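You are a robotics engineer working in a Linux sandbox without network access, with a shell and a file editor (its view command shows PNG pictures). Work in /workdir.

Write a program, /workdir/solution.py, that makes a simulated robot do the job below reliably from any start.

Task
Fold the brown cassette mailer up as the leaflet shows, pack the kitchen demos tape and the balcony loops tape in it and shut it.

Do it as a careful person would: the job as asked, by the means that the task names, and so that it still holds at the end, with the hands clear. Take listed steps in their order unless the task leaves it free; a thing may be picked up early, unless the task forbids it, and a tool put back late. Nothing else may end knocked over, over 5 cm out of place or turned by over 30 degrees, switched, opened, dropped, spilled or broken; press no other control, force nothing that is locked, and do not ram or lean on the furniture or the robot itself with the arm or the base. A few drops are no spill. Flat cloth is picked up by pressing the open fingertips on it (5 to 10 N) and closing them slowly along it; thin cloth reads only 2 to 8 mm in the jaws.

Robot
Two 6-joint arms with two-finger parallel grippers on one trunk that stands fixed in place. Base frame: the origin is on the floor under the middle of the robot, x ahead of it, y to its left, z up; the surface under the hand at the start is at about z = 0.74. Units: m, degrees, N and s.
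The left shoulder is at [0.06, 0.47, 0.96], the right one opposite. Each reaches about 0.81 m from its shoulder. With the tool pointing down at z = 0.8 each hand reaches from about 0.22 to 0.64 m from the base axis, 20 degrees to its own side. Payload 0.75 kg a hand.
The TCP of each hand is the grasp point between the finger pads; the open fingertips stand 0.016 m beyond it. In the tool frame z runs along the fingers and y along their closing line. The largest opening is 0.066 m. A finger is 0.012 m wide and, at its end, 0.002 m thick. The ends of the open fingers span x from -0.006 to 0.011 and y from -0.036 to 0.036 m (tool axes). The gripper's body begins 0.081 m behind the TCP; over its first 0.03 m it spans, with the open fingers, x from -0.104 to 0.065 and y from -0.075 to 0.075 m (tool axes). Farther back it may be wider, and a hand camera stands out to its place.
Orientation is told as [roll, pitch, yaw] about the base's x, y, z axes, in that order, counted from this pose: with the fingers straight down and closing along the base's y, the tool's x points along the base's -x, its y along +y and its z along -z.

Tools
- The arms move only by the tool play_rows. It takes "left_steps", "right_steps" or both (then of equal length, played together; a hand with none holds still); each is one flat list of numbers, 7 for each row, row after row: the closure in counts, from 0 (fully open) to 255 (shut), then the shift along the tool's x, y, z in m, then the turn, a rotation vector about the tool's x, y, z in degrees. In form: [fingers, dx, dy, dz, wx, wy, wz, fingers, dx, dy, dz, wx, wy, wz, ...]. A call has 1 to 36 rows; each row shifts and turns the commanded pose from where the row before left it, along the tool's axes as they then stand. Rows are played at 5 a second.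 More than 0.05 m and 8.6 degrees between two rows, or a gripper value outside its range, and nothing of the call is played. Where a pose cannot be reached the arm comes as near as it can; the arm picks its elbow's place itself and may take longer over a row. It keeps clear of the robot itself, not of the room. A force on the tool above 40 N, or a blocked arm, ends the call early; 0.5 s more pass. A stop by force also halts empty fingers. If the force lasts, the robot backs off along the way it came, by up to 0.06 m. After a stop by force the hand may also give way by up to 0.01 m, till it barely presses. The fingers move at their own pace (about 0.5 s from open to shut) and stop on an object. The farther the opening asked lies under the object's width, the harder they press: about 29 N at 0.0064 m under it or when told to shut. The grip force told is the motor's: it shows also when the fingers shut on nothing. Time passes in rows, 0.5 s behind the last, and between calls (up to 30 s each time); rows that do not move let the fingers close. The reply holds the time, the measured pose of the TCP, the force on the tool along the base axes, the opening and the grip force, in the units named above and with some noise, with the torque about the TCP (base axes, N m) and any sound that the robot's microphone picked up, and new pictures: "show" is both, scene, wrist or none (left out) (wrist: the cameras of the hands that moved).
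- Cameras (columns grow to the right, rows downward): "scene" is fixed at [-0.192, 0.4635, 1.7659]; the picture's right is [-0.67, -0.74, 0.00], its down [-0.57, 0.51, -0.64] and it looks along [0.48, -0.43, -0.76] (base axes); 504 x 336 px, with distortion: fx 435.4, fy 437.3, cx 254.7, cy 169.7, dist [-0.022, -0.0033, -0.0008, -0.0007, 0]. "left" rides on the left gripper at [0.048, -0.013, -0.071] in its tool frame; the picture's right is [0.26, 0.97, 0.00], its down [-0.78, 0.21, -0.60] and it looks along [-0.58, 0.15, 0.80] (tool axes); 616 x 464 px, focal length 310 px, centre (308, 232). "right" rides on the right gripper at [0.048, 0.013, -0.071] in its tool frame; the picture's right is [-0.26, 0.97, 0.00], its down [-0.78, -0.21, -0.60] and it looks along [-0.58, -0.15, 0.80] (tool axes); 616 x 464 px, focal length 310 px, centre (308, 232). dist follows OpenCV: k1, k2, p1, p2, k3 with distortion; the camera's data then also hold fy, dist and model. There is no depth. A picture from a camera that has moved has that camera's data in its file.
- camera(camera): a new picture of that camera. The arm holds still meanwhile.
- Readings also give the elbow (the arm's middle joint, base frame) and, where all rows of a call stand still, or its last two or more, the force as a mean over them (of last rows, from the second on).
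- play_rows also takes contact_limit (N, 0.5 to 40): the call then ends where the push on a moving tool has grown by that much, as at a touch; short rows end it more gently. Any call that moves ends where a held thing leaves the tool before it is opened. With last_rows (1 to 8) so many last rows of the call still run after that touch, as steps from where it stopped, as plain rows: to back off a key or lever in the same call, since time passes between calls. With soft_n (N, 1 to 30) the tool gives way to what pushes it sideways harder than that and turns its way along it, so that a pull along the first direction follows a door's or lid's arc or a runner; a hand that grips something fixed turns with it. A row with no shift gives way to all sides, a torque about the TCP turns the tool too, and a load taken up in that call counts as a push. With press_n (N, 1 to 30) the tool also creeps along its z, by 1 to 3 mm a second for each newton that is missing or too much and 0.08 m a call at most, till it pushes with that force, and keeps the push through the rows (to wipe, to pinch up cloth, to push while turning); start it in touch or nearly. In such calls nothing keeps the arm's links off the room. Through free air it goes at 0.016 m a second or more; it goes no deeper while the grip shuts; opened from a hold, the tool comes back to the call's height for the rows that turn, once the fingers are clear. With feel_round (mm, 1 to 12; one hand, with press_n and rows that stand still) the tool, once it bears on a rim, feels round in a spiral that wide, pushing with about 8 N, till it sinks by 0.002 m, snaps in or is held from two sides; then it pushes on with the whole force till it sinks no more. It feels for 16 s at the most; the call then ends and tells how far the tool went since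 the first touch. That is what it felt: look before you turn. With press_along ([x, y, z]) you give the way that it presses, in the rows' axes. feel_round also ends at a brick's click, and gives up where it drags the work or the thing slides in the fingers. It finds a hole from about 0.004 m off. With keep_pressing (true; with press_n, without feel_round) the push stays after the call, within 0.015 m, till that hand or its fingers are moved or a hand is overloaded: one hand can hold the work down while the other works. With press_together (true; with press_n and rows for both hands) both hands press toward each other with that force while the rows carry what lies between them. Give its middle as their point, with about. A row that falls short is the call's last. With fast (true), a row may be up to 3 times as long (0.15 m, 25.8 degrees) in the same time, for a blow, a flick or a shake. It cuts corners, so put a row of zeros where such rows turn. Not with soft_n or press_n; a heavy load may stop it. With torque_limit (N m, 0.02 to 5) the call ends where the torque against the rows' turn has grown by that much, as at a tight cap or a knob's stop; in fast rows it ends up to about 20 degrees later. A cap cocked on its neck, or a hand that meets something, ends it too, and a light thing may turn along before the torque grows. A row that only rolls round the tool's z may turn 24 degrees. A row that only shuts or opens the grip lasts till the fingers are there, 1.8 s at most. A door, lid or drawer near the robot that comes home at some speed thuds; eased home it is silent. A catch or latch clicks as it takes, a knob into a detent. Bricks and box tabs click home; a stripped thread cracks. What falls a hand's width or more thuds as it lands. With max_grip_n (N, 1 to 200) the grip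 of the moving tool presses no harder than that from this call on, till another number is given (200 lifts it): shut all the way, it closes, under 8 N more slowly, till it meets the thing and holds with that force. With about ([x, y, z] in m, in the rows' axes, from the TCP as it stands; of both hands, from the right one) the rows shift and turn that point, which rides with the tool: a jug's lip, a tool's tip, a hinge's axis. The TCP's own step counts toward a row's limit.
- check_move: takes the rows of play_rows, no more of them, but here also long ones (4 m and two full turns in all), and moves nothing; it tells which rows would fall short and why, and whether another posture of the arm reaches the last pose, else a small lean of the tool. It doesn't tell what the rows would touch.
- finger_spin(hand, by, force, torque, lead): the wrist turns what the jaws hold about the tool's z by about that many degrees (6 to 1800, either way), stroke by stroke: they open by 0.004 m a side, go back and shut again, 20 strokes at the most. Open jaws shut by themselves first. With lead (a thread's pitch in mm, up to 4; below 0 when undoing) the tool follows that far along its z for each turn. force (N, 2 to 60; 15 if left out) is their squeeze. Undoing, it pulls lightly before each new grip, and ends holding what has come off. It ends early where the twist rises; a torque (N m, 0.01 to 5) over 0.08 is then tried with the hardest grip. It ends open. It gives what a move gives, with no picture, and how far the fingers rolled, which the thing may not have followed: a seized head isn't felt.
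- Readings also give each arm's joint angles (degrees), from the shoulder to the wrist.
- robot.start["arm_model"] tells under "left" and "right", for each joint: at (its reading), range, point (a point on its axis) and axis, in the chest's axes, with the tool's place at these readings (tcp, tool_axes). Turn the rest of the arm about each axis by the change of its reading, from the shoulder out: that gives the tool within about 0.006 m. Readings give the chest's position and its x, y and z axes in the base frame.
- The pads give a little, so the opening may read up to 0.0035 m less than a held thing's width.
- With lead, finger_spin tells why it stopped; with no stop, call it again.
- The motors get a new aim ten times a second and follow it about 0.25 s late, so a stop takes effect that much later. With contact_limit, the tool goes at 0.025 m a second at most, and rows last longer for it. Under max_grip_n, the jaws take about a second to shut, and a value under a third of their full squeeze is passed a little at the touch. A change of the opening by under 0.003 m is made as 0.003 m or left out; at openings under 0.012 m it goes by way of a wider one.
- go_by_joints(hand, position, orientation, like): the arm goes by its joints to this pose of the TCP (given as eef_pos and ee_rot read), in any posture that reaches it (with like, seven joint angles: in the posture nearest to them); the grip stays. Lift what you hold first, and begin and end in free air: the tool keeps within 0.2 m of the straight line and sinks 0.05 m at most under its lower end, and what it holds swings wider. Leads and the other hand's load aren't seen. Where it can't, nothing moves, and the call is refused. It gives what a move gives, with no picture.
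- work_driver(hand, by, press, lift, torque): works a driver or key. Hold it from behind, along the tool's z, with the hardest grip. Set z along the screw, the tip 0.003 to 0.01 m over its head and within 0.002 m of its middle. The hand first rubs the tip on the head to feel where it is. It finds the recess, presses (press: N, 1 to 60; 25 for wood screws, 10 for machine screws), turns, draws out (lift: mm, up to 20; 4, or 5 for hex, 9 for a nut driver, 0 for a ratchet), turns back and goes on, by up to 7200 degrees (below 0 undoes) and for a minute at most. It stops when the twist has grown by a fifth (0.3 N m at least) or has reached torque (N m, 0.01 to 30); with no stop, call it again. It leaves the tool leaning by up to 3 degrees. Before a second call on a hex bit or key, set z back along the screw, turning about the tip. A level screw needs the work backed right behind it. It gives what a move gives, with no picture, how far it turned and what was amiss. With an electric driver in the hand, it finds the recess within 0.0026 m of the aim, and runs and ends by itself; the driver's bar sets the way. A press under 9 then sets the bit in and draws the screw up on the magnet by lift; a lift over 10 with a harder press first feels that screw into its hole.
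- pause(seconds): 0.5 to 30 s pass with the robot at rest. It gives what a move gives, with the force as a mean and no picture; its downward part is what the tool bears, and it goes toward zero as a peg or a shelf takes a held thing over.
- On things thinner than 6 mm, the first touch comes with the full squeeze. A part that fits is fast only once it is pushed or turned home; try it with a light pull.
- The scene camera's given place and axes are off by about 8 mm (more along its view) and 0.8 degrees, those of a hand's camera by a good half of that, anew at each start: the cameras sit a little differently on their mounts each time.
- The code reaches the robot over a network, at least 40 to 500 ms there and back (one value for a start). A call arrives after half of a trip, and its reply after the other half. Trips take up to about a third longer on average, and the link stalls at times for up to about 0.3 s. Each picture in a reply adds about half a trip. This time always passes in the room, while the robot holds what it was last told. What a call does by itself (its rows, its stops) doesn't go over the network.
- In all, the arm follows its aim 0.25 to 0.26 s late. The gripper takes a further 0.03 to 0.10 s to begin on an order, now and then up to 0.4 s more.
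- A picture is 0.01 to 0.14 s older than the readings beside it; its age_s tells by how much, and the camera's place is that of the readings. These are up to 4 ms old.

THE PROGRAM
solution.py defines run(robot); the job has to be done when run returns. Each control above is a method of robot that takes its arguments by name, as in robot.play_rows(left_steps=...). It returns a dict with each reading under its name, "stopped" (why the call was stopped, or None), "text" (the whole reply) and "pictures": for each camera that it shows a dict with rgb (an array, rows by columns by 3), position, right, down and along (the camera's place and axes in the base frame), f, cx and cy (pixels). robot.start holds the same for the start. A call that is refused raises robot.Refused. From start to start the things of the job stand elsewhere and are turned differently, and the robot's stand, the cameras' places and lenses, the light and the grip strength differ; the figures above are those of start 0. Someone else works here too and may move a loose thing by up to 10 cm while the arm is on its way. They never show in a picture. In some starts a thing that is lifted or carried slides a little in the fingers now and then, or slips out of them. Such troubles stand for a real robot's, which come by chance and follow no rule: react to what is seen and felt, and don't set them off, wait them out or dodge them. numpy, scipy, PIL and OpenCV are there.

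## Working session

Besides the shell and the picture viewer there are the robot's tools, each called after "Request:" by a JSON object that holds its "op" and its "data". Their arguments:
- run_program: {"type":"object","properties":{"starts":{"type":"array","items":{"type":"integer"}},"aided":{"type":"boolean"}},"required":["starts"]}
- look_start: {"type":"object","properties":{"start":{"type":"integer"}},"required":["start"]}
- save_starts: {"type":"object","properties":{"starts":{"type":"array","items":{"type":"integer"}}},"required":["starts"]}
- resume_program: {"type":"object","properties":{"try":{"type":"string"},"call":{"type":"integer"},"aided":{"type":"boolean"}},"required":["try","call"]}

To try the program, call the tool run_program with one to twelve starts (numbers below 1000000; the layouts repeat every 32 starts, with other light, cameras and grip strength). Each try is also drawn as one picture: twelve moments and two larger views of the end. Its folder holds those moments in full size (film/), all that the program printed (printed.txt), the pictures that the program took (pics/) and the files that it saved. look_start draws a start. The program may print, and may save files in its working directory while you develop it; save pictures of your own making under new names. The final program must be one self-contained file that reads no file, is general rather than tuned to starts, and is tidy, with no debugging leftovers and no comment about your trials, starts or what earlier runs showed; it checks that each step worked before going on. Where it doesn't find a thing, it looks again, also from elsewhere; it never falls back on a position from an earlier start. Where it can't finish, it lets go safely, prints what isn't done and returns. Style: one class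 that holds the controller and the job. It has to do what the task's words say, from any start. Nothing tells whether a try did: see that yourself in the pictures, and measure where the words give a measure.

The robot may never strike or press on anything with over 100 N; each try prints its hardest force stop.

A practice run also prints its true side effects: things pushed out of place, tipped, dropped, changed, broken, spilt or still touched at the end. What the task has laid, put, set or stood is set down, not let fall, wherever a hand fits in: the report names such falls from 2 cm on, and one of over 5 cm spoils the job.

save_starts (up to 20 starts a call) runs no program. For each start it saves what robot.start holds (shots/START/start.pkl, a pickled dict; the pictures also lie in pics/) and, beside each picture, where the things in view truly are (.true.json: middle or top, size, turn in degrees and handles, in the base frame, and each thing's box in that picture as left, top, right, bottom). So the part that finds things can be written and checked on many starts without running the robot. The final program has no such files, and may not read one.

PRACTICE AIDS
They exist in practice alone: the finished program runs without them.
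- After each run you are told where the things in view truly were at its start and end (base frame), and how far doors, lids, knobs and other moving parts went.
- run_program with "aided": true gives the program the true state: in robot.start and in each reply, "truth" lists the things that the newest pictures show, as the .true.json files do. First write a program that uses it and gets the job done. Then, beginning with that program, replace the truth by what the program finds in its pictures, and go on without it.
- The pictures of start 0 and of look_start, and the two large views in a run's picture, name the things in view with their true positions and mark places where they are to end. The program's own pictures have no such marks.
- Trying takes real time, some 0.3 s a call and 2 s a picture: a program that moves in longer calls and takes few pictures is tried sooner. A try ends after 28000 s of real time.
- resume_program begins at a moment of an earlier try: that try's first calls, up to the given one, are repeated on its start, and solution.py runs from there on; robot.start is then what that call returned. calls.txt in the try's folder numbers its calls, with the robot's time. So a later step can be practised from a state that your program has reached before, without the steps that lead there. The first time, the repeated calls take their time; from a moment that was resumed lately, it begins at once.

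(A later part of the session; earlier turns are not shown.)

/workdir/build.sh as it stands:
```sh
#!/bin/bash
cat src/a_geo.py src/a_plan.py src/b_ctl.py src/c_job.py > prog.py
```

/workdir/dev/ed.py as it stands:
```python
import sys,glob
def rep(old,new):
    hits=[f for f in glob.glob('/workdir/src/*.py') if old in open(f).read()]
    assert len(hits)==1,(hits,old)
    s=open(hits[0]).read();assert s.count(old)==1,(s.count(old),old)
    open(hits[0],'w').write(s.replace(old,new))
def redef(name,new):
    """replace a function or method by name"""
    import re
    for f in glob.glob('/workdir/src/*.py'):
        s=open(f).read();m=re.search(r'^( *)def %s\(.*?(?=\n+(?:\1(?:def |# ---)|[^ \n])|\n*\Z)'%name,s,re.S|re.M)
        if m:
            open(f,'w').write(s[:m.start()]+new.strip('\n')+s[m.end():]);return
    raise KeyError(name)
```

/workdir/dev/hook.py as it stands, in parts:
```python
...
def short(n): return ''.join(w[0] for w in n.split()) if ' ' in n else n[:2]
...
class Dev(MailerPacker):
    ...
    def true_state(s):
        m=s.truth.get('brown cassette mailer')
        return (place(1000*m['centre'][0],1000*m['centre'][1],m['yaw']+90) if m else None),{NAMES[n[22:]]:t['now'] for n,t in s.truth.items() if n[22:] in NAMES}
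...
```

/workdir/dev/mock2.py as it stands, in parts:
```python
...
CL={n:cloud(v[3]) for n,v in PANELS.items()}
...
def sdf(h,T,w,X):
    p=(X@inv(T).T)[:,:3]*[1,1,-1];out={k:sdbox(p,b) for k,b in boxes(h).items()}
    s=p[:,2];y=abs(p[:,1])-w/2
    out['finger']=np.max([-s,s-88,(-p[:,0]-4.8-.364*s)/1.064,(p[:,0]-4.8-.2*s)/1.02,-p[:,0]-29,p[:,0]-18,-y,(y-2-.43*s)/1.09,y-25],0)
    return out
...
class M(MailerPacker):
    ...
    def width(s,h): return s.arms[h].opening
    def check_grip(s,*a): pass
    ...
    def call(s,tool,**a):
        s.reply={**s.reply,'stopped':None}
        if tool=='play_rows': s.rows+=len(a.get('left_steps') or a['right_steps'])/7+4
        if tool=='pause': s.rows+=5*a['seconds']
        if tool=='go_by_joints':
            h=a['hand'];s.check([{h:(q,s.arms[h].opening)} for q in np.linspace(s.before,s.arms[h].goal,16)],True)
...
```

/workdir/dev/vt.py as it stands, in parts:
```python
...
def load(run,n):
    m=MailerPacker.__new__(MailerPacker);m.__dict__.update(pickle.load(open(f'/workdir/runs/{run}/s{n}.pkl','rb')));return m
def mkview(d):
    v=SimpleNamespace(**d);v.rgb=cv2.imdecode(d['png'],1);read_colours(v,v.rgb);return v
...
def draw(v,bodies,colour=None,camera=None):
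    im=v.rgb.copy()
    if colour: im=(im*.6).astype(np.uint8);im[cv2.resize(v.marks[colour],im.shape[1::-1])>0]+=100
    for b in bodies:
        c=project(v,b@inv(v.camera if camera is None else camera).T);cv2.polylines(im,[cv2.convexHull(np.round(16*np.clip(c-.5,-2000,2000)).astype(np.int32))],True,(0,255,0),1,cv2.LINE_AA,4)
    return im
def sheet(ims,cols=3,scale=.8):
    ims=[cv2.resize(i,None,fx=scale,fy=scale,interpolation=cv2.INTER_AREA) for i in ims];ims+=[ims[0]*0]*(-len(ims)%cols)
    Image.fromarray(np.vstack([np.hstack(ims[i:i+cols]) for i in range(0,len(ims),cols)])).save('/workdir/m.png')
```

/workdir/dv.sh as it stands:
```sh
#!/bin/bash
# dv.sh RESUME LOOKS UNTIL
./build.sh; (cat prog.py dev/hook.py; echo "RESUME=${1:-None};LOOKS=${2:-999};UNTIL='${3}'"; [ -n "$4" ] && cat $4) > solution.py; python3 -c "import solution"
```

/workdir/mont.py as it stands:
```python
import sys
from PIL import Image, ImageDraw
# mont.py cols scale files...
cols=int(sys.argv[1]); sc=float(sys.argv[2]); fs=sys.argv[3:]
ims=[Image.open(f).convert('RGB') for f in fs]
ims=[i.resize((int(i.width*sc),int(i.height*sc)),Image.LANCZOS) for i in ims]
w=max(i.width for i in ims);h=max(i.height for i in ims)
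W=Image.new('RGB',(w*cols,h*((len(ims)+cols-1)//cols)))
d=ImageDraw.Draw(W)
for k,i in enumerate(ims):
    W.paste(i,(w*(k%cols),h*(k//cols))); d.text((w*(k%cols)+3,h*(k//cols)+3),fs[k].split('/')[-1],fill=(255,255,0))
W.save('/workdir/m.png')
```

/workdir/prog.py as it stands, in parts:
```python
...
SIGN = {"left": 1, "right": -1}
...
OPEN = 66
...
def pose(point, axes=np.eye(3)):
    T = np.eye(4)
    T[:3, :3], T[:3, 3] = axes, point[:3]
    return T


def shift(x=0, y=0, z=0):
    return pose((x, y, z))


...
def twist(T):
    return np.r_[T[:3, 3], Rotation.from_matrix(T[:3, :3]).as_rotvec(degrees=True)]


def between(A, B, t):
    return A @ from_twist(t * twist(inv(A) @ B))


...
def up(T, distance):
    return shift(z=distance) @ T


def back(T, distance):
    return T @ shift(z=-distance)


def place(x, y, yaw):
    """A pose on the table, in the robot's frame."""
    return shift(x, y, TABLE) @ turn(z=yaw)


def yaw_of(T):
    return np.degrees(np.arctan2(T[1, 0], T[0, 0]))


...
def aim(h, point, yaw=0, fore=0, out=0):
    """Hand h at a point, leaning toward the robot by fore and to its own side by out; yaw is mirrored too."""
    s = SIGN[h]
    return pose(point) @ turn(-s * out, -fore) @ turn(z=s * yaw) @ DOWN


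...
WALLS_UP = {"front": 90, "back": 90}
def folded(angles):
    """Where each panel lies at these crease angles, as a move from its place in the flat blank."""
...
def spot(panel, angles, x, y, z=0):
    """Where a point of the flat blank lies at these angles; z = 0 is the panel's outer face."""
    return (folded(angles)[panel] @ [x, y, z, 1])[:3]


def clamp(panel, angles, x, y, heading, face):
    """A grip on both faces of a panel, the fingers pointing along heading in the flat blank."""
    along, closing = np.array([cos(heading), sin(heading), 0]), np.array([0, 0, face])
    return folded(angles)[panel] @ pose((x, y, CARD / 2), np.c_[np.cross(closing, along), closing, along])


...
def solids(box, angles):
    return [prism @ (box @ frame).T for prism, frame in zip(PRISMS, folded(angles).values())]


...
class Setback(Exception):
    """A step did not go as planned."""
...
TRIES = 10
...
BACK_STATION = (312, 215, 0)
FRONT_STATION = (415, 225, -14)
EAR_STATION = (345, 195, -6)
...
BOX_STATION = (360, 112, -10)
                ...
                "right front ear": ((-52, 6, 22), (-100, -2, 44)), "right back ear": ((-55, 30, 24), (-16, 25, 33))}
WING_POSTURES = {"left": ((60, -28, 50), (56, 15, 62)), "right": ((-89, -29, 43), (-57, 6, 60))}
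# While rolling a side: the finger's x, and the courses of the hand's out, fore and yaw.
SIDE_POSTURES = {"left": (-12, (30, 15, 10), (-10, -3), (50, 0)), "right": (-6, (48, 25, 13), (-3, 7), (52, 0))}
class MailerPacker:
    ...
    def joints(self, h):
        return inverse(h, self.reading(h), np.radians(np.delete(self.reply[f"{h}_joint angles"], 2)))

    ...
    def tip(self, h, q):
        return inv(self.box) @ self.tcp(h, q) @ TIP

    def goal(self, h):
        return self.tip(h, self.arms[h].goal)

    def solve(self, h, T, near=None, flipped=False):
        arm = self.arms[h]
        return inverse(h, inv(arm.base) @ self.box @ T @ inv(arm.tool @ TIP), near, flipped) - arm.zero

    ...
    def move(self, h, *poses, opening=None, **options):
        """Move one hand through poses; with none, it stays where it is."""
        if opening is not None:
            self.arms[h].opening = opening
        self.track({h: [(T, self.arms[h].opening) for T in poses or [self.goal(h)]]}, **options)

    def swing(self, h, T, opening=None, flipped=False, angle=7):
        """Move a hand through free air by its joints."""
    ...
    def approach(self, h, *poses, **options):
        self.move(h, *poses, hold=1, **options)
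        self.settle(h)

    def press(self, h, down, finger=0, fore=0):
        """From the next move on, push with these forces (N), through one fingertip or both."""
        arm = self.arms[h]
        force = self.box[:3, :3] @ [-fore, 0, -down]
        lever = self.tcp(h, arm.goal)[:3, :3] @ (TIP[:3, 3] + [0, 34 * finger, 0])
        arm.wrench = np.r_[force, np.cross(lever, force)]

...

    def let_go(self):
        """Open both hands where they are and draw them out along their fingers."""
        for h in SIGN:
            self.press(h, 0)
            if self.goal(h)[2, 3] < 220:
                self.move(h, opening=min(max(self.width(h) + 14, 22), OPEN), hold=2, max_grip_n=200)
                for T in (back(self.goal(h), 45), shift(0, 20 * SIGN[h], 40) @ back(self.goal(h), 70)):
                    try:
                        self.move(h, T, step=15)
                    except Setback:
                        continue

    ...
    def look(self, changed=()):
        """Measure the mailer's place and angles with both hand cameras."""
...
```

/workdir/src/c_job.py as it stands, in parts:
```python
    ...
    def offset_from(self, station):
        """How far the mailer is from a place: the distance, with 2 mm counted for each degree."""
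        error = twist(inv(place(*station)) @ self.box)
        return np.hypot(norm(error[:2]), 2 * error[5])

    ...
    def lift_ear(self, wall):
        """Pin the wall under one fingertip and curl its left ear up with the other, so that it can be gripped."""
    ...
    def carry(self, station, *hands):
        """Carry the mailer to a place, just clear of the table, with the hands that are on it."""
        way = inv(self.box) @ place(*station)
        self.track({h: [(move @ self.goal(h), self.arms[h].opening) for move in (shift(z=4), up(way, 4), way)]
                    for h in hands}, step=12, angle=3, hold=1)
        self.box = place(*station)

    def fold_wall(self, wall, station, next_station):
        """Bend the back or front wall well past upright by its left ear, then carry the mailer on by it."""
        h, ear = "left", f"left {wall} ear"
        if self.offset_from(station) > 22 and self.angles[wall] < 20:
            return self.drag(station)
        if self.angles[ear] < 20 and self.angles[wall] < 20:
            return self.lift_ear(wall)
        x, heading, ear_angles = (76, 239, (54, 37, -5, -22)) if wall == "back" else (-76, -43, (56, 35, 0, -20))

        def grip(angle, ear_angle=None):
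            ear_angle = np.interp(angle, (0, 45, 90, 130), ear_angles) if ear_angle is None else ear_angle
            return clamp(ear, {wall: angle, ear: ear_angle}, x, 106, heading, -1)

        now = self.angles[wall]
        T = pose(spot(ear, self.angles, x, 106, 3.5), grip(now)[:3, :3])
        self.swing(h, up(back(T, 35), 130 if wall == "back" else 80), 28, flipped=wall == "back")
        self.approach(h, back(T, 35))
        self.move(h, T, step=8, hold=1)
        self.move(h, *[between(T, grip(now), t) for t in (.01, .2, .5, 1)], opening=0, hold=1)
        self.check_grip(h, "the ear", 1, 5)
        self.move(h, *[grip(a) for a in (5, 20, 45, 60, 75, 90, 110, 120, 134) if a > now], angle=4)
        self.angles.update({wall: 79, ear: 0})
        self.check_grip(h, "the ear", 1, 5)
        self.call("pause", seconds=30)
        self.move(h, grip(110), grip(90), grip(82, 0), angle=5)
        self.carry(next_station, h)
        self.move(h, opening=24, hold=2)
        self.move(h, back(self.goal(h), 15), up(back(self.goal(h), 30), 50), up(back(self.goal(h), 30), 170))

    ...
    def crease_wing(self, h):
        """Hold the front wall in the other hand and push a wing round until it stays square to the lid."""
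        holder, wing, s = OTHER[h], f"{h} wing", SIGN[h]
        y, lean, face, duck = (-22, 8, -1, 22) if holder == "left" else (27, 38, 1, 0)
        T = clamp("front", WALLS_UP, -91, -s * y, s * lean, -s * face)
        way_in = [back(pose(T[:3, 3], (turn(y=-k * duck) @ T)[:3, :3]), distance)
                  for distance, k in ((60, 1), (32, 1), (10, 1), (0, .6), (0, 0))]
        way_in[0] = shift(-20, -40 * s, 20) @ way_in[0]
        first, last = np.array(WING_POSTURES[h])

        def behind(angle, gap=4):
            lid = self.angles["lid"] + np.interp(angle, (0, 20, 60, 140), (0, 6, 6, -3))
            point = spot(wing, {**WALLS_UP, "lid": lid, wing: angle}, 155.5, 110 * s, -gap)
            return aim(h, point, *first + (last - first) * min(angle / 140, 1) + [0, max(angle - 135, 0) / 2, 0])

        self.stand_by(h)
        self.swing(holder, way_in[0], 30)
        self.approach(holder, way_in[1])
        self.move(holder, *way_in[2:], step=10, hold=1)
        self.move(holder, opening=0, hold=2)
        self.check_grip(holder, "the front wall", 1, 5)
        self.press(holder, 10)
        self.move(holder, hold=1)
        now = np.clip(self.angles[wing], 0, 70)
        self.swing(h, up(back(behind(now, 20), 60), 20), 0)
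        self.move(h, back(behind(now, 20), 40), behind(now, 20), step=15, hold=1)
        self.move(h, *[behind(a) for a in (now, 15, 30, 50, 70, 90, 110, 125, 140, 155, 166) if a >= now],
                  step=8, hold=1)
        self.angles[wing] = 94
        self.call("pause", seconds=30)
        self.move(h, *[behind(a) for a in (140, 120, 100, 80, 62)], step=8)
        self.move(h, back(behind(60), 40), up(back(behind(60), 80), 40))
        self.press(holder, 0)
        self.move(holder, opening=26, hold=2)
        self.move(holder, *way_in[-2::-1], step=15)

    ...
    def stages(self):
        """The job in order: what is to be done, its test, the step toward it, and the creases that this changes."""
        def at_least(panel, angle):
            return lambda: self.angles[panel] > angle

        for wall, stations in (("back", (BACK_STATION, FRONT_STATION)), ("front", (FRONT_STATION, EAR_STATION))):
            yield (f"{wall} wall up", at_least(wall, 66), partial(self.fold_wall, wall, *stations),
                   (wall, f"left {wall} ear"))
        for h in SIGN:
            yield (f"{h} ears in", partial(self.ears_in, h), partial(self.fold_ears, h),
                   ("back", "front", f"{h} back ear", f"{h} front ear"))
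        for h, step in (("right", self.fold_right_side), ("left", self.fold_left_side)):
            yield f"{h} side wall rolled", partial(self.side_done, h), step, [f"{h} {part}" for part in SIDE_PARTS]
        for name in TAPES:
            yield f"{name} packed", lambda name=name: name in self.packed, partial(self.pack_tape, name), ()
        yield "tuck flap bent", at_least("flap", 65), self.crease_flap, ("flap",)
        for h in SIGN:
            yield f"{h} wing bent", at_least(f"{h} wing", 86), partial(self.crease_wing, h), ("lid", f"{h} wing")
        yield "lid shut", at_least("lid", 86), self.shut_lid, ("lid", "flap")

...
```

View /workdir/m.png

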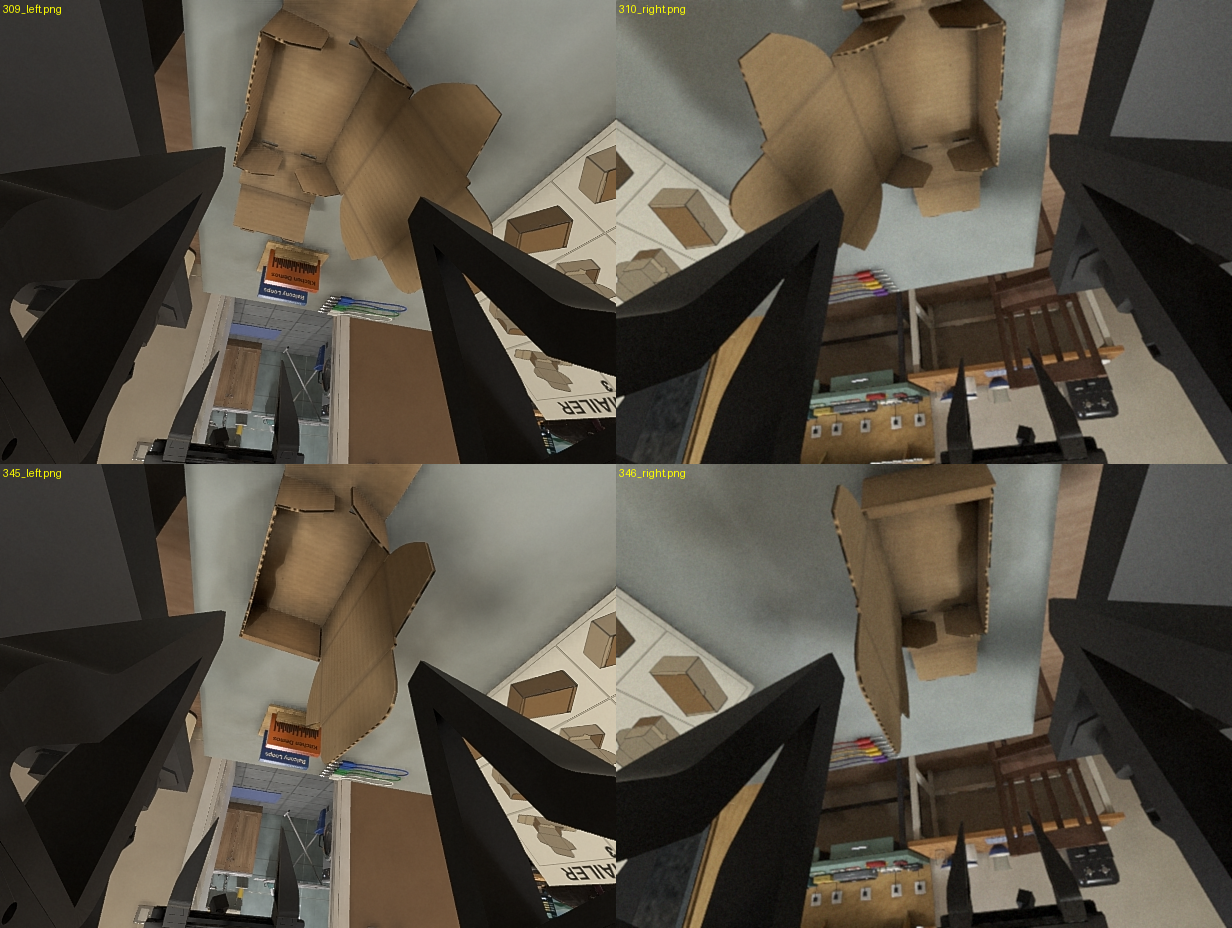

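```bash
cd /workdir && python3 mont.py 2 1 runs/053_start7/pics/{384_left,385_right}.png runs/053_start7/film/07_1028s.png
```

```text
(no output)
```

View /workdir/m.png

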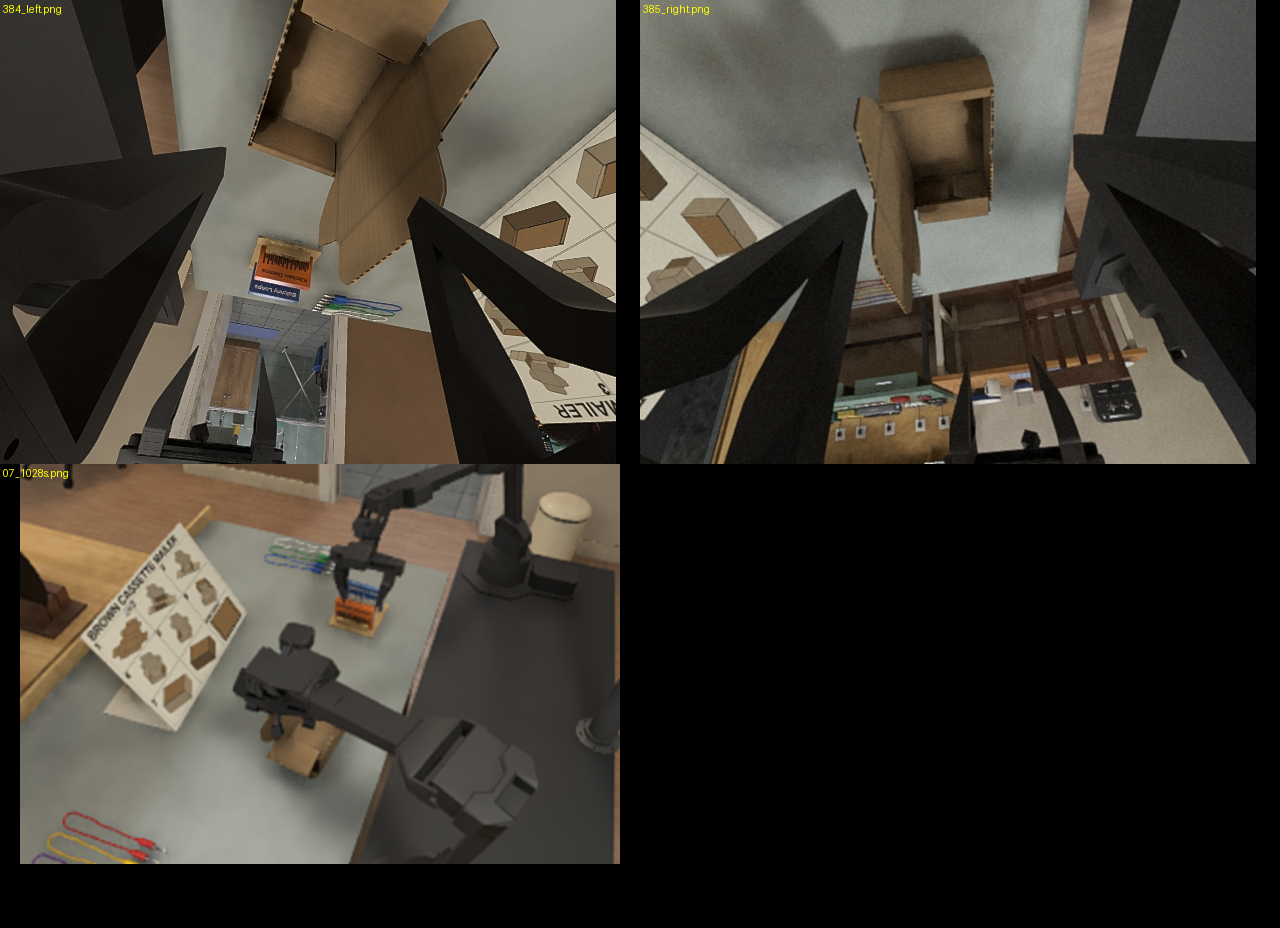

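```bash
cd /workdir && cat > dev/u7.py <<'E'
from vt import *
m=load('053_start29',456)
for h in SIGN:
    s=SIGN[h];wing=f'{h} wing';first,last=np.array(WING_POSTURES[h])
    def behind(angle, gap=4):
        lid = m.angles["lid"] + np.interp(angle, (0, 20, 60, 140), (0, 6, 6, -3))
        point = spot(wing, {**WALLS_UP, "lid": lid, wing: angle}, 155.5, 110 * s, -gap)
        return aim(h, point, *first + (last - first) * min(angle / 140, 1) + [0, max(angle - 135, 0) / 2, 0])
    q=None
    for a in (0,30,70,110,140,155,166,174):
        q=m.solve(h,behind(a),q);print(h,a,np.degrees(q),behind(a)[:3,3])
box,ang,ch,seen,(B,A),_=pickle.load(open('/workdir/runs/053_start29/look494.pkl','rb'))
m=load('053_start29',494);vs=[mkview(d) for d in seen]
sheet([draw(v,solids(m.box,m.angles)) for v in vs]+[draw(v,solids(m.box,{**m.angles,**A})) for v in vs],2,1)
E
python3 dev/u7.py
```

```text
left 0 [14.5 46.8 76.6 46.7 89.8 45.3] [ 59.  110.  104.4]
left 30 [13.9 38.1 93.4 51.1 78.1 33.1] [ 34.6 107.7 103.2]
left 70 [ 15.2  30.8 108.8  62.2  65.6  17.1] [ 15.9  90.2 102.3]
left 110 [ 18.6  27.6 117.8  78.3  57.2  -0.3] [ 15.6  64.2 105.1]
left 140 [ 21.7  27.7 122.4  96.   53.7 -18.8] [ 27.3  46.4 106.5]
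left 155 [ 23.8  28.1 124.9 107.4  52.6 -30.5] [ 34.8  39.9 105.9]
left 166 [ 25.2  29.  126.2 115.8  53.2 -39.1] [ 41.3  36.5 105.5]
left 174 [ 26.1  30.  126.9 121.7  54.4 -45.2] [ 46.4  34.8 105.1]
right 0 [ 36.8  44.9  74.7  59.4  64.3 -69.8] [  59.  -110.   104.4]
right 30 [ 40.2  38.3  87.7  66.3  51.8 -72.8] [  34.6 -107.7  103.2]
right 70 [ 45.5  34.7  96.1  79.8  37.8 -78.1] [ 15.9 -90.2 102.3]
right 110 [ 50.   34.9  97.6  99.6  27.6 -89. ] [ 15.6 -64.2 105.1]
right 140 [  52.9   36.5   97.5  128.6   22.6 -112.5] [ 27.3 -46.4 106.5]
right 155 [  55.1   37.3   97.2  152.9   20.1 -138.1] [ 34.8 -39.9 105.9]
right 166 [  56.6   38.2   96.9  171.8   20.9 -158. ] [ 41.3 -36.5 105.5]
right 174 [  57.5   39.    96.6  183.4   22.8 -170.4] [ 46.4 -34.8 105.1]
```

View /workdir/m.png

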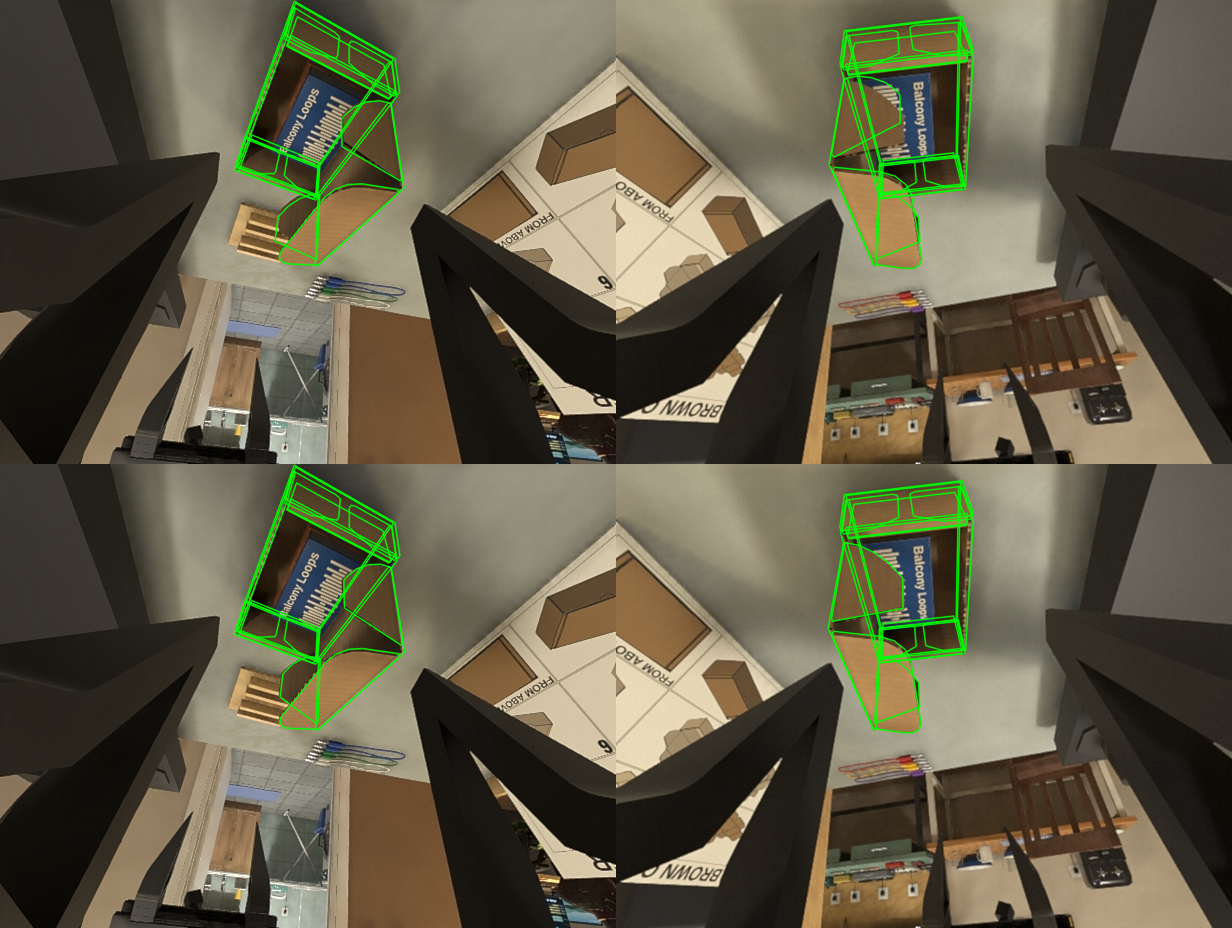

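```bash
cd /workdir && cat > dev/u7.py <<'E'
from vt import *
m=load('053_start29',456)
def ev(h,end,extra,amax,yaw=-10,x=360):
    m.box=place(x,112,yaw);s=SIGN[h];wing=f'{h} wing';first,last=np.array(WING_POSTURES[h][0]),np.array(end)
    def behind(angle, gap=4):
        lid = np.interp(angle, (0, 20, 60, 140), (0, 6, 6, -3))
        point = spot(wing, {**WALLS_UP, "lid": lid, wing: angle}, 155.5, 110 * s, -gap)
        return aim(h, point, *first + (last - first) * min(angle / 140, 1) + [0, max(angle - 135, 0) *extra, 0])
    q=None
    for a in (0,30,70,110,140,155,amax): T=behind(a);q=m.solve(h,T,q)
    out=[]
    for lid in(0,-3,-6):
        for a in np.arange(120,181,1.):
            F=folded({**m.angles,'lid':lid,wing:a});d=sdf(h,T,0,CL[wing]@F[wing].T)['finger'].min()-1.5
            if d>0: break
        out.append(a)
    F=folded({**m.angles,'lid':-3});X=np.vstack([CL[k]@F[k].T for k in CL if k!=wing])
    print(h,end,extra,amax,yaw,'q3,4',np.degrees(q[3:5]),'wing',out,{k:round(v.min()) for k,v in sdf(h,T,0,X).items() if v.min()<20})
ev('left',(56,15,62),.5,166);ev('left',(56,15,62),.5,172);ev('left',(56,15,62),.35,172);ev('left',(56,15,62),.25,166)
for e in(.5,.3,.15):
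  for yaw in(-10,-14): ev('right',(-57,6,60),e,166,yaw)
ev('right',(-57,6,66),.3,166,-14);ev('right',(-57,6,70),.4,166,-14);ev('right',(-65,6,66),.25,166,-14)
E
python3 dev/u7.py
```

```text
left (56, 15, 62) 0.5 166 -10 q3,4 [117.   53.1] wing [np.float64(165.0), np.float64(163.0), np.float64(161.0)] {'finger': 8}
left (56, 15, 62) 0.5 172 -10 q3,4 [121.4  54. ] wing [np.float64(172.0), np.float64(170.0), np.float64(167.0)] {'finger': 6}
left (56, 15, 62) 0.35 172 -10 q3,4 [112.6  52.2] wing [np.float64(180.0), np.float64(170.0), np.float64(167.0)] {'finger': 4}
left (56, 15, 62) 0.25 166 -10 q3,4 [104.7  51.9] wing [np.float64(168.0), np.float64(164.0), np.float64(160.0)] {'finger': 4}
right (-57, 6, 60) 0.5 166 -10 q3,4 [171.4  21.3] wing [np.float64(167.0), np.float64(163.0), np.float64(159.0)] {'finger': 5}
right (-57, 6, 60) 0.5 166 -14 q3,4 [187.4  21.8] wing [np.float64(167.0), np.float64(163.0), np.float64(159.0)] {'finger': 5}
right (-57, 6, 60) 0.3 166 -10 q3,4 [147.4  20.1] wing [np.float64(180.0), np.float64(180.0), np.float64(160.0)] {'finger': 2}
right (-57, 6, 60) 0.3 166 -14 q3,4 [164.7  19.1] wing [np.float64(180.0), np.float64(180.0), np.float64(160.0)] {'finger': 2}
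right (-57, 6, 60) 0.15 166 -10 q3,4 [129.7  21.2] wing [np.float64(180.0), np.float64(180.0), np.float64(162.0)] {'finger': -2}
right (-57, 6, 60) 0.15 166 -14 q3,4 [145.2  19.1] wing [np.float64(180.0), np.float64(180.0), np.float64(162.0)] {'finger': -2}
right (-57, 6, 66) 0.3 166 -14 q3,4 [165.5  28.8] wing [np.float64(180.0), np.float64(167.0), np.float64(160.0)] {'finger': 1}
right (-57, 6, 70) 0.4 166 -14 q3,4 [172.1  36. ] wing [np.float64(180.0), np.float64(163.0), np.float64(159.0)] {'finger': 3}
right (-65, 6, 66) 0.25 166 -14 q3,4 [161.6  28.5] wing [np.float64(180.0), np.float64(180.0), np.float64(159.0)] {'finger': 2}
```

```bash
cd /workdir && python3 - <<'E'
import sys;sys.path.insert(0,'dev')
from ed import *
redef('drag','''
    def drag(self, x, y):
        """Slide the mailer to a place under the left fingertips, first of all away from the tapes."""
        h, start = "left", self.box
        T = aim(h, (30 if self.angles["back"] < 20 else -25, 45, 3.5), -90, -8, 15)
        self.swing(h, up(T, 90), 0)
        self.approach(h, up(T, 5))
        self.move(h, T, step=2)
        self.press(h, 11)
        self.move(h, hold=1)
        course = [place(*point, yaw_of(start)) for point in ((start[0, 3], (start[1, 3] + y) / 2), (x, y))]
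        self.move(h, *[inv(start) @ box @ T for box in course], step=7, hold=1)
        self.box = course[-1]
        self.press(h, 0)
        self.move(h, up(T, 6), up(T, 90))
''')
redef('fold_wall','''
    def take_ear(self, wall, grip, height, flipped=False):
        """Take a wall's left ear as it stands, and bring it into this grip."""
        h = "left"
        T = pose(spot(f"left {wall} ear", self.angles, 76 if wall == "back" else -76, 106, 3.5), grip[:3, :3])
        self.swing(h, up(back(T, 35), height), 28, flipped)
        self.approach(h, back(T, 35))
        self.move(h, T, step=8, hold=1)
        self.move(h, *[between(T, grip, t) for t in (.01, .2, .5, 1)], opening=0, hold=1)
        self.check_grip(h, "the ear", 1, 5)

    def leave_ear(self, height):
        T = back(self.goal("left"), 30)
        self.move("left", opening=24, hold=2)
        self.move("left", back(self.goal("left"), 15), up(T, 50), up(T, height))

    def fold_wall(self, wall, station, next_station):
        """Bend the back or front wall well past upright by its left ear, then carry the mailer on by it."""
        h, ear, now = "left", f"left {wall} ear", self.angles[wall]
        x, heading, ear_angles = (76, 239, (54, 37, -5, -22)) if wall == "back" else (-76, -43, (56, 35, 0, -20))

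        def grip(angle, ear_angle=None):
            ear_angle = np.interp(angle, (0, 45, 90, 130), ear_angles) if ear_angle is None else ear_angle
            return clamp(ear, {wall: angle, ear: ear_angle}, x, 106, heading, -1)

        if now < 20 and norm(self.box[:2, 3] - station[:2]) > 35:
            return self.drag(*station[:2])
        if now < 20 and self.angles[ear] < 20:
            return self.lift_ear(wall)
        if now < 20 and self.offset_from(station) > 22:
            self.take_ear(wall, clamp(ear, {ear: 50}, x, 106, -90, -1), 80)
            self.carry(station, h)
            self.angles[ear] = 30
            return self.leave_ear(80)
        self.take_ear(wall, grip(now), 130 if wall == "back" else 80, flipped=wall == "back")
        self.move(h, *[grip(a) for a in (5, 20, 45, 60, 75, 90, 110, 120, 134) if a > now], angle=4)
        self.angles.update({wall: 79, ear: 0})
        self.check_grip(h, "the ear", 1, 5)
        self.call("pause", seconds=30)
        self.move(h, grip(110), grip(90), grip(82, 0), angle=5)
        self.carry(next_station, h)
        self.leave_ear(170)
''')
rep('''WING_POSTURES = {"left": ((60, -28, 50), (56, 15, 62)), "right": ((-89, -29, 43), (-57, 6, 60))}
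''','''WING_POSTURES = {"left": {0: (60, -28, 50), 140: (56, 17, 62), 172: (56, 33, 62)},
                 "right": {0: (-89, -29, 43), 140: (-57, 7, 60), 168: (-57, 17, 60)}}
''')
rep('''        first, last = np.array(WING_POSTURES[h])
''','''        stops, postures = list(WING_POSTURES[h]), np.array(list(WING_POSTURES[h].values()))
''')
rep('''aim(h, point, *first + (last - first) * min(angle / 140, 1) + [0, max(angle - 135, 0) / 2, 0])''','''aim(h, point, *[np.interp(angle, stops, course) for course in postures.T])''')
rep('''125, 140, 155, 166) if a >= now],
                  step=8, hold=1)
        self.angles[wing] = 94''','''125, 140, 155, stops[-1]) if a >= now],
                  step=8, hold=1)
        self.angles[wing] = 96''')
rep('''        self.check_grip(holder, "the front wall", 1, 5)
        self.press(holder, 10)''','''        self.check_grip(holder, "the front wall", 1, 5)
        if self.offset_from(BOX_STATION) > 10:
            self.carry(BOX_STATION, holder)
        self.press(holder, 10)''')
rep('''at_least(f"{h} wing", 86)''','''at_least(f"{h} wing", 60)''')
redef('let_go','''
    def let_go(self):
        """Open both hands where they are and draw them out along their fingers."""
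        for h in SIGN:
            self.press(h, 0)
            start, opening = self.goal(h), min(max(self.width(h) + 14, 22), OPEN)
            if start[2, 3] < 220:
                for T in (start, back(start, 45), shift(0, 20 * SIGN[h], 40) @ back(start, 70)):
                    with suppress(Setback):
                        self.move(h, T, opening=opening, step=15, hold=2, max_grip_n=200)
''')
rep('import re\n','import re\nfrom contextlib import suppress\n')
redef('attain','''
    def succeeds(self, action, *arguments):
        try:
            action(*arguments)
        except Setback as setback:
            print(f"Setback: {setback}")
            self.let_go()
            return False
        return True

    def attain(self, done, step, changed):
        """Repeat a step, and look after each, until its test holds."""
        for self.attempt in range(TRIES):
            if done():
                return
            self.succeeds(step)
            if not any(self.succeeds(self.look, changed) for _ in range(3)):
                raise Setback("the mailer could not be measured")
        if not done():
            raise Setback("it did not work in several tries")
''')
E
./build.sh; sed -i '/def drag(s,station)/,+1d' dev/mock2.py
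cat > dev/u6.py <<'E'
from mock2 import *
for wall,st,nx,ds in(('back',BACK_STATION,FRONT_STATION,[(0,0,42),(20,-25,40),(-25,20,40),(0,0,-42),(20,-25,-42),(-25,-20,-42),(-25,20,-20)]),('front',FRONT_STATION,EAR_STATION,[(0,0,25),(0,0,-25),(25,-20,15),(-60,50,0),(50,-70,0)])):
  for d in ds:
    m=M(2);m.box=place(*np.add(st,d));print(wall,d)
    if wall=='front': m.angles['back']=77
    m.look()
    try:
        while m.offset_from(st)>22: m.fold_wall(wall,st,nx);m.look()
    except Setback as e: print(e)
E
python3 dev/u6.py | cut -c1-200 & python3 dev/mock2.py 2 9 12 | cut -c1-200 > /tmp/a; wait; cat /tmp/a
```

```text
back (0, 0, 42)
 swing:606 go_to_lookout:673 look:710 JUMP 16 rows: l rail-other -27@14, l cam-other -13@15, l motor-other -31@13, l d405-other -37@11, l wrist-other -7@15, l finger-other -27@9, r rail-other -27@11, 
 swing:617 go_to_lookout:673 look:710 1 rows: l rail-other -27@0, l cam-other -13@0, l motor-other -26@0, l d405-other -14@0, l wrist-other -7@0, l finger-other -26@0, r rail-other -26@0, r cam-other 
 swing:606 go_to_lookout:673 look:710 JUMP 16 rows: l rail-other -27@1, l cam-other -22@2, l motor-other -26@1, l d405-other -14@0, l wrist-other -7@0, l finger-other -27@2, r rail-other -27@1, r cam-
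back (20, -25, 40)
 swing:606 go_to_lookout:673 look:710 JUMP 16 rows: l rail-other -27@15, l cam-other -13@13, l motor-other -29@14, l d405-other -35@11, l wrist-other -7@15, l finger-other -27@11, r rail-other -27@11,
 swing:617 go_to_lookout:673 look:710 1 rows: l rail-other -27@0, l cam-other -7@0, l motor-other -26@0, l d405-other -28@0, l wrist-other -7@0, l finger-other -26@0, r rail-other -26@0, r cam-other -
 swing:606 go_to_lookout:673 look:710 JUMP 16 rows: l rail-other -27@0, l cam-other -23@3, l motor-other -29@2, l d405-other -28@0, l wrist-other -7@0, l finger-other -27@1, r rail-other -27@1, r cam-
back (-25, 20, 40)
 swing:606 go_to_lookout:673 look:710 JUMP 16 rows: l rail-other -27@13, l cam-other -20@15, l motor-other -33@13, l d405-other -37@11, l wrist-other -7@15, l finger-other -27@9, r rail-other -27@11, 
 swing:617 go_to_lookout:673 look:710 1 rows: l rail-other -27@0, l cam-other -20@0, l motor-other -26@0, l d405-other -3@0, l wrist-other -7@0, l finger-other -26@0, r rail-other -26@0, r cam-other -
 swing:606 go_to_lookout:673 look:710 JUMP 16 rows: l rail-other -27@1, l cam-other -24@1, l motor-other -26@0, l d405-other -3@0, l wrist-other -7@0, l finger-other -27@2, r rail-other -27@1, r cam-o
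 take_ear:850 fold_wall:874 5 rows: l plate -14@3
 take_ear:851 fold_wall:874 6 rows: l plate -11@0
back (0, 0, -42)
 swing:606 go_to_lookout:673 look:710 JUMP 16 rows: l rail-other -27@14, l cam-other -13@15, l motor-other -31@13, l d405-other -37@11, l wrist-other -7@15, l finger-other -27@9, r rail-other -27@11, 
 swing:617 go_to_lookout:673 look:710 1 rows: l rail-other -27@0, l cam-other -13@0, l motor-other -26@0, l d405-other -14@0, l wrist-other -7@0, l finger-other -26@0, r rail-other -26@0, r cam-other 
 swing:606 go_to_lookout:673 look:710 JUMP 16 rows: l rail-other -27@1, l cam-other -22@2, l motor-other -26@1, l d405-other -14@0, l wrist-other -7@0, l finger-other -27@2, r rail-other -27@1, r cam-
back (20, -25, -42)
 swing:606 go_to_lookout:673 look:710 JUMP 16 rows: l rail-other -27@15, l cam-other -13@13, l motor-other -29@14, l d405-other -35@11, l wrist-other -7@15, l finger-other -27@11, r rail-other -27@11,
 swing:617 go_to_lookout:673 look:710 1 rows: l rail-other -27@0, l cam-other -7@0, l motor-other -26@0, l d405-other -28@0, l wrist-other -7@0, l finger-other -26@0, r rail-other -26@0, r cam-other -
 swing:606 go_to_lookout:673 look:710 JUMP 16 rows: l rail-other -27@0, l cam-other -23@3, l motor-other -29@2, l d405-other -28@0, l wrist-other -7@0, l finger-other -27@1, r rail-other -27@1, r cam-
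back (-25, -20, -42)
 swing:606 go_to_lookout:673 look:710 JUMP 16 rows: l rail-other -27@13, l cam-other -20@15, l motor-other -33@13, l d405-other -37@11, l wrist-other -7@15, l finger-other -27@9, r rail-other -27@11, 
 swing:617 go_to_lookout:673 look:710 1 rows: l rail-other -27@0, l cam-other -20@0, l motor-other -26@0, l d405-other -3@0, l wrist-other -7@0, l finger-other -26@0, r rail-other -26@0, r cam-other -
 swing:606 go_to_lookout:673 look:710 JUMP 16 rows: l rail-other -27@2, l cam-other -21@2, l motor-other -26@0, l d405-other -3@0, l wrist-other -7@0, l finger-other -27@1, r rail-other -27@1, r cam-o
back (-25, 20, -20)
 swing:606 go_to_lookout:673 look:710 JUMP 16 rows: l rail-other -27@13, l cam-other -20@15, l motor-other -33@13, l d405-other -37@11, l wrist-other -7@15, l finger-other -27@9, r rail-other -27@11, 
 swing:617 go_to_lookout:673 look:710 1 rows: l rail-other -27@0, l cam-other -20@0, l motor-other -26@0, l d405-other -3@0, l wrist-other -7@0, l finger-other -26@0, r rail-other -26@0, r cam-other -
 swing:606 go_to_lookout:673 look:710 JUMP 16 rows: l rail-other -27@1, l cam-other -24@1, l motor-other -26@0, l d405-other -3@0, l wrist-other -7@0, l finger-other -27@2, r rail-other -27@1, r cam-o
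front (0, 0, 25)
 swing:606 go_to_lookout:673 look:710 JUMP 16 rows: l rail-other -27@15, l cam-other -13@13, l motor-other -29@14, l d405-other -35@11, l wrist-other -7@15, l finger-other -27@11, r rail-other -26@11,
 swing:617 go_to_lookout:673 look:710 1 rows: l rail-other -27@0, l cam-other -7@0, l motor-other -26@0, l d405-other -29@0, l wrist-other -7@0, l finger-other -26@0, r rail-other -26@0, r cam-other -
 swing:606 go_to_lookout:673 look:710 JUMP 16 rows: l rail-other -27@0, l cam-other -22@3, l motor-other -31@2, l d405-other -29@0, l wrist-other -7@0, l finger-other -27@1, r rail-other -27@2, r cam-
 carry:841 fold_wall:875 12 rows: l d405-left wing -1@9
front (0, 0, -25)
 swing:606 go_to_lookout:673 look:710 JUMP 16 rows: l rail-other -27@15, l cam-other -13@13, l motor-other -29@14, l d405-other -35@11, l wrist-other -7@15, l finger-other -27@11, r rail-other -26@11,
 swing:617 go_to_lookout:673 look:710 1 rows: l rail-other -27@0, l cam-other -7@0, l motor-other -26@0, l d405-other -29@0, l wrist-other -7@0, l finger-other -26@0, r rail-other -26@0, r cam-other -
 swing:606 go_to_lookout:673 look:710 JUMP 16 rows: l rail-other -27@0, l cam-other -22@3, l motor-other -31@2, l d405-other -29@0, l wrist-other -7@0, l finger-other -27@1, r rail-other -27@2, r cam-
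front (25, -20, 15)
 swing:606 go_to_lookout:673 look:710 JUMP 16 rows: l rail-other -27@15, l cam-other -13@13, l motor-other -29@14, l d405-other -35@11, l wrist-other -7@15, l finger-other -27@11, r rail-other -26@11,
 swing:617 go_to_lookout:673 look:710 1 rows: l rail-other -27@0, l cam-other -7@0, l motor-other -26@0, l d405-other -29@0, l wrist-other -7@0, l finger-other -26@0, r rail-other -26@0, r cam-other -
 swing:606 go_to_lookout:673 look:710 JUMP 16 rows: l rail-other -27@0, l cam-other -23@3, l motor-other -32@2, l d405-other -29@0, l wrist-other -7@0, l finger-other -26@0, r rail-other -27@2, r cam-
front (-60, 50, 0)
 swing:606 go_to_lookout:673 look:710 JUMP 16 rows: l rail-other -27@15, l cam-other -13@13, l motor-other -29@14, l d405-other -35@11, l wrist-other -7@15, l finger-other -27@11, r rail-other -26@11,
 swing:617 go_to_lookout:673 look:710 1 rows: l rail-other -27@0, l cam-other -7@0, l motor-other -26@0, l d405-other -29@0, l wrist-other -7@0, l finger-other -26@0, r rail-other -26@0, r cam-other -
 swing:606 go_to_lookout:673 look:710 JUMP 16 rows: l rail-other -27@0, l cam-other -23@2, l motor-other -32@2, l d405-other -29@0, l wrist-other -7@0, l finger-other -27@3, r rail-other -26@0, r cam-
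 drag:806 fold_wall:870 15 rows: l rail-lid -18@6, l rail-left wing -1@0, l arm-flap -14@13, l wrist-lid -16@13, l wrist-flap -15@13, l wrist-left wing -15@13, l motor-lid -9@13, l d405-lid -10@13, l 
front (50, -70, 0)
 swing:606 go_to_lookout:673 look:710 JUMP 16 rows: l rail-other -27@15, l cam-other -13@13, l motor-other -29@14, l d405-other -35@11, l wrist-other -7@15, l finger-other -27@11, r rail-other -26@11,
 swing:617 go_to_lookout:673 look:710 1 rows: l rail-other -27@0, l cam-other -7@0, l motor-other -26@0, l d405-other -29@0, l wrist-other -7@0, l finger-other -26@0, r rail-other -26@0, r cam-other -
 swing:606 go_to_lookout:673 look:710 JUMP 16 rows: l rail-other -27@0, l cam-other -22@3, l motor-other -31@2, l d405-other -29@0, l wrist-other -7@0, l finger-other -27@2, r rail-other -27@2, r cam-
STAGE 9 tuck flap bent 892
STAGE 10 left wing bent 962
STAGE 11 right wing bent 1031
 crease_wing:1257 24 rows: r rail-right wing -2@22
STAGE 12 lid shut 1108
 shut_lid:1294 8 rows: l rail-flap -4@1
time 1149.6
```

```bash
cd /workdir && python3 - <<'E'
import sys;sys.path.insert(0,'dev')
from ed import *
rep('''        T = aim(h, (30 if self.angles["back"] < 20 else -25, 45, 3.5), -90, -8, 15)
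''','''        T = aim(h, (30, 45, 3.5), -90, -8, 15) if self.angles["back"] < 20 else aim(h, (-25, 70, 3.5), -90, 5, 15)
''')
rep('''clamp(ear, {ear: 50}, x, 106, -90, -1), 80)''','''clamp(ear, {ear: 50}, x, 106, -90 - max(yaw_of(self.box), 0) / 2, -1), 80)''')
E
cat > dev/x1.py <<'E'

WATCH=('left outer','left top','left inner','left back ear','left front ear','back','front');HAND='left';FROM=0
_call=Dev.call
def call(s,tool,**a):
    import inspect
    names=[f.function for f in inspect.stack(0)]
    on=tool=='play_rows' and 'look' not in names and any(k in names for k in STEPS)
    if on: a['show']='both';s.truth={}
    _call(s,tool,**a)
    if on:
        B,A=s.true_state();w=[n for n in names if n not in('call','play','track','move','approach','attain','succeeds','run')][0]
        print(s.n,w,'w%.1f'%s.width(HAND),'tip',s.tip(HAND,s.joints(HAND))[:3,3],'err',(s.tip(HAND,s.joints(HAND))-s.goal(HAND))[:3,3],'F',np.round(s.reply[HAND+'_wrist_force']),
              '' if B is None else twist(inv(s.box)@B)[[0,1,5]],' '.join(f'{short(k)}={A[k]:.0f}' for k in WATCH if k in A))
Dev.call=call
E
(cat dev/x1.py; echo "STEPS=('scoop_side','roll_over','close_side','release_side')") > /tmp/x.py; ./dv.sh "('053_start7',298)" 1 "" /tmp/x.py
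```

```text
(no output)
```

Request:
{"op": "resume_program", "data": {"try": "053_start7", "call": 298, "aided": true}}

```text
start 7: the program ran to its end; ended at 1056 s after 47 calls; force stops 0; side effects: none; picture: runs/054_start7/film.png
truly, at the start (base frame, m): brown cassette mailer middle [0.391, 0.049, 0.741], turned -68.0 degrees; kitchen demos tape middle [0.401, -0.226, 0.784], turned -93.0 degrees; brown cassette mailer inside top [0.395, 0.05, 0.743], turned -68.0 degrees; balcony loops tape middle [0.397, -0.306, 0.784], turned -93.0 degrees; brown cassette mailer left outer wall middle [0.35, 0.153, 0.741], turned to -0.0 degrees (shut 90.0, open 0.0); brown cassette mailer left front ear middle [0.279, 0.115, 0.741], turned to -0.0 degrees (shut 90.0, open 0.0); brown cassette mailer front wall middle [0.316, 0.019, 0.741], turned to 0.0 degrees (shut 90.0, open 0.0); brown cassette mailer left wall top middle [0.338, 0.183, 0.741], turned to 0.0 degrees (shut 90.0, open 0.0); brown cassette mailer left back ear middle [0.428, 0.174, 0.741], turned to 0.0 degrees (shut 90.0, open 0.0); brown cassette mailer left inner wall middle [0.326, 0.213, 0.741], turned to 0.0 degrees (shut 90.0, open 0.0); brown cassette mailer back wall middle [0.467, 0.079, 0.741], turned to -0.0 degrees (shut 90.0, open 0.0); tape stand middle [0.399, -0.266, 0.753], turned -93.0 degrees; brown cassette mailer right front ear middle [0.354, -0.076, 0.741], turned to -0.0 degrees (shut 90.0, open 0.0); brown cassette mailer right outer wall middle [0.432, -0.056, 0.741], turned to -0.0 degrees (shut 90.0, open 0.0); brown cassette mailer left lid wing middle [0.507, 0.195, 0.741], turned to 0.0 degrees (shut 90.0, open 0.0); brown cassette mailer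 right back ear middle [0.503, -0.018, 0.741], turned to 0.0 degrees (shut 90.0, open 0.0)
truly, at the end (base frame, m): brown cassette mailer middle [0.359, 0.116, 0.741], turned -100.0 degrees; kitchen demos tape middle [0.401, -0.226, 0.784], turned -93.0 degrees; brown cassette mailer inside top [0.363, 0.115, 0.743], turned -100.0 degrees; balcony loops tape middle [0.397, -0.306, 0.784], turned -93.0 degrees; brown cassette mailer tuck flap middle [0.414, 0.107, 0.927], turned to -0.0 degrees (shut 90.0, open 0.0); brown cassette mailer right lid wing middle [0.397, 0.015, 0.851], turned to 0.0 degrees (shut 90.0, open 0.0); brown cassette mailer left lid wing middle [0.429, 0.199, 0.851], turned to -0.7 degrees (shut 90.0, open 0.0); brown cassette mailer left wall top middle [0.373, 0.195, 0.8], turned to 89.7 degrees (shut 90.0, open 0.0); brown cassette mailer lid middle [0.413, 0.107, 0.85], turned to -0.5 degrees (shut 90.0, open 0.0); brown cassette mailer right wall top middle [0.346, 0.037, 0.8], turned to 90.1 degrees (shut 90.0, open 0.0); brown cassette mailer left outer wall middle [0.373, 0.198, 0.771], turned to 89.5 degrees (shut 90.0, open 0.0); brown cassette mailer left front ear middle [0.344, 0.2, 0.769], turned to 89.5 degrees (shut 90.0, open 0.0); brown cassette mailer left inner wall middle [0.372, 0.191, 0.771], turned to 89.6 degrees (shut 90.0, open 0.0); brown cassette mailer right outer wall middle [0.345, 0.034, 0.771], turned to 89.5 degrees (shut 90.0, open 0.0); brown cassette mailer right inner wall middle [0.346, 0.041, 0.771], turned to 89.2 degrees (shut 90.0, open 0.0); brown cassette mailer left back ear middle [0.402, 0.19, 0.769], turned to 89.4 degrees (shut 90.0, open 0.0)
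truly, parts that move: brown cassette mailer left outer wall turns from 90 (shut) to 0 (open) degrees: -0 at the start, -0 to 90.4 on the way, 89.5 at the end; brown cassette mailer left front ear turns from 90 (shut) to 0 (open) degrees: -0 at the start, -19.4 to 148.1 on the way, 89.5 at the end; brown cassette mailer front wall turns from 90 (shut) to 0 (open) degrees: 0 at the start, 0 to 132.6 on the way, 90.1 at the end; brown cassette mailer left wall top turns from 90 (shut) to 0 (open) degrees: 0 at the start, -0.1 to 99 on the way, 89.7 at the end; brown cassette mailer left back ear turns from 90 (shut) to 0 (open) degrees: 0 at the start, -22 to 142.6 on the way, 89.4 at the end; brown cassette mailer left inner wall turns from 90 (shut) to 0 (open) degrees: 0 at the start, 0 to 104.5 on the way, 89.6 at the end; brown cassette mailer back wall turns from 90 (shut) to 0 (open) degrees: -0 at the start, -0 to 132.3 on the way, 89.3 at the end; brown cassette mailer right front ear turns from 90 (shut) to 0 (open) degrees: -0 at the start, -0 to 144.2 on the way, 89.4 at the end
0 setbacks; stopped by hook
```

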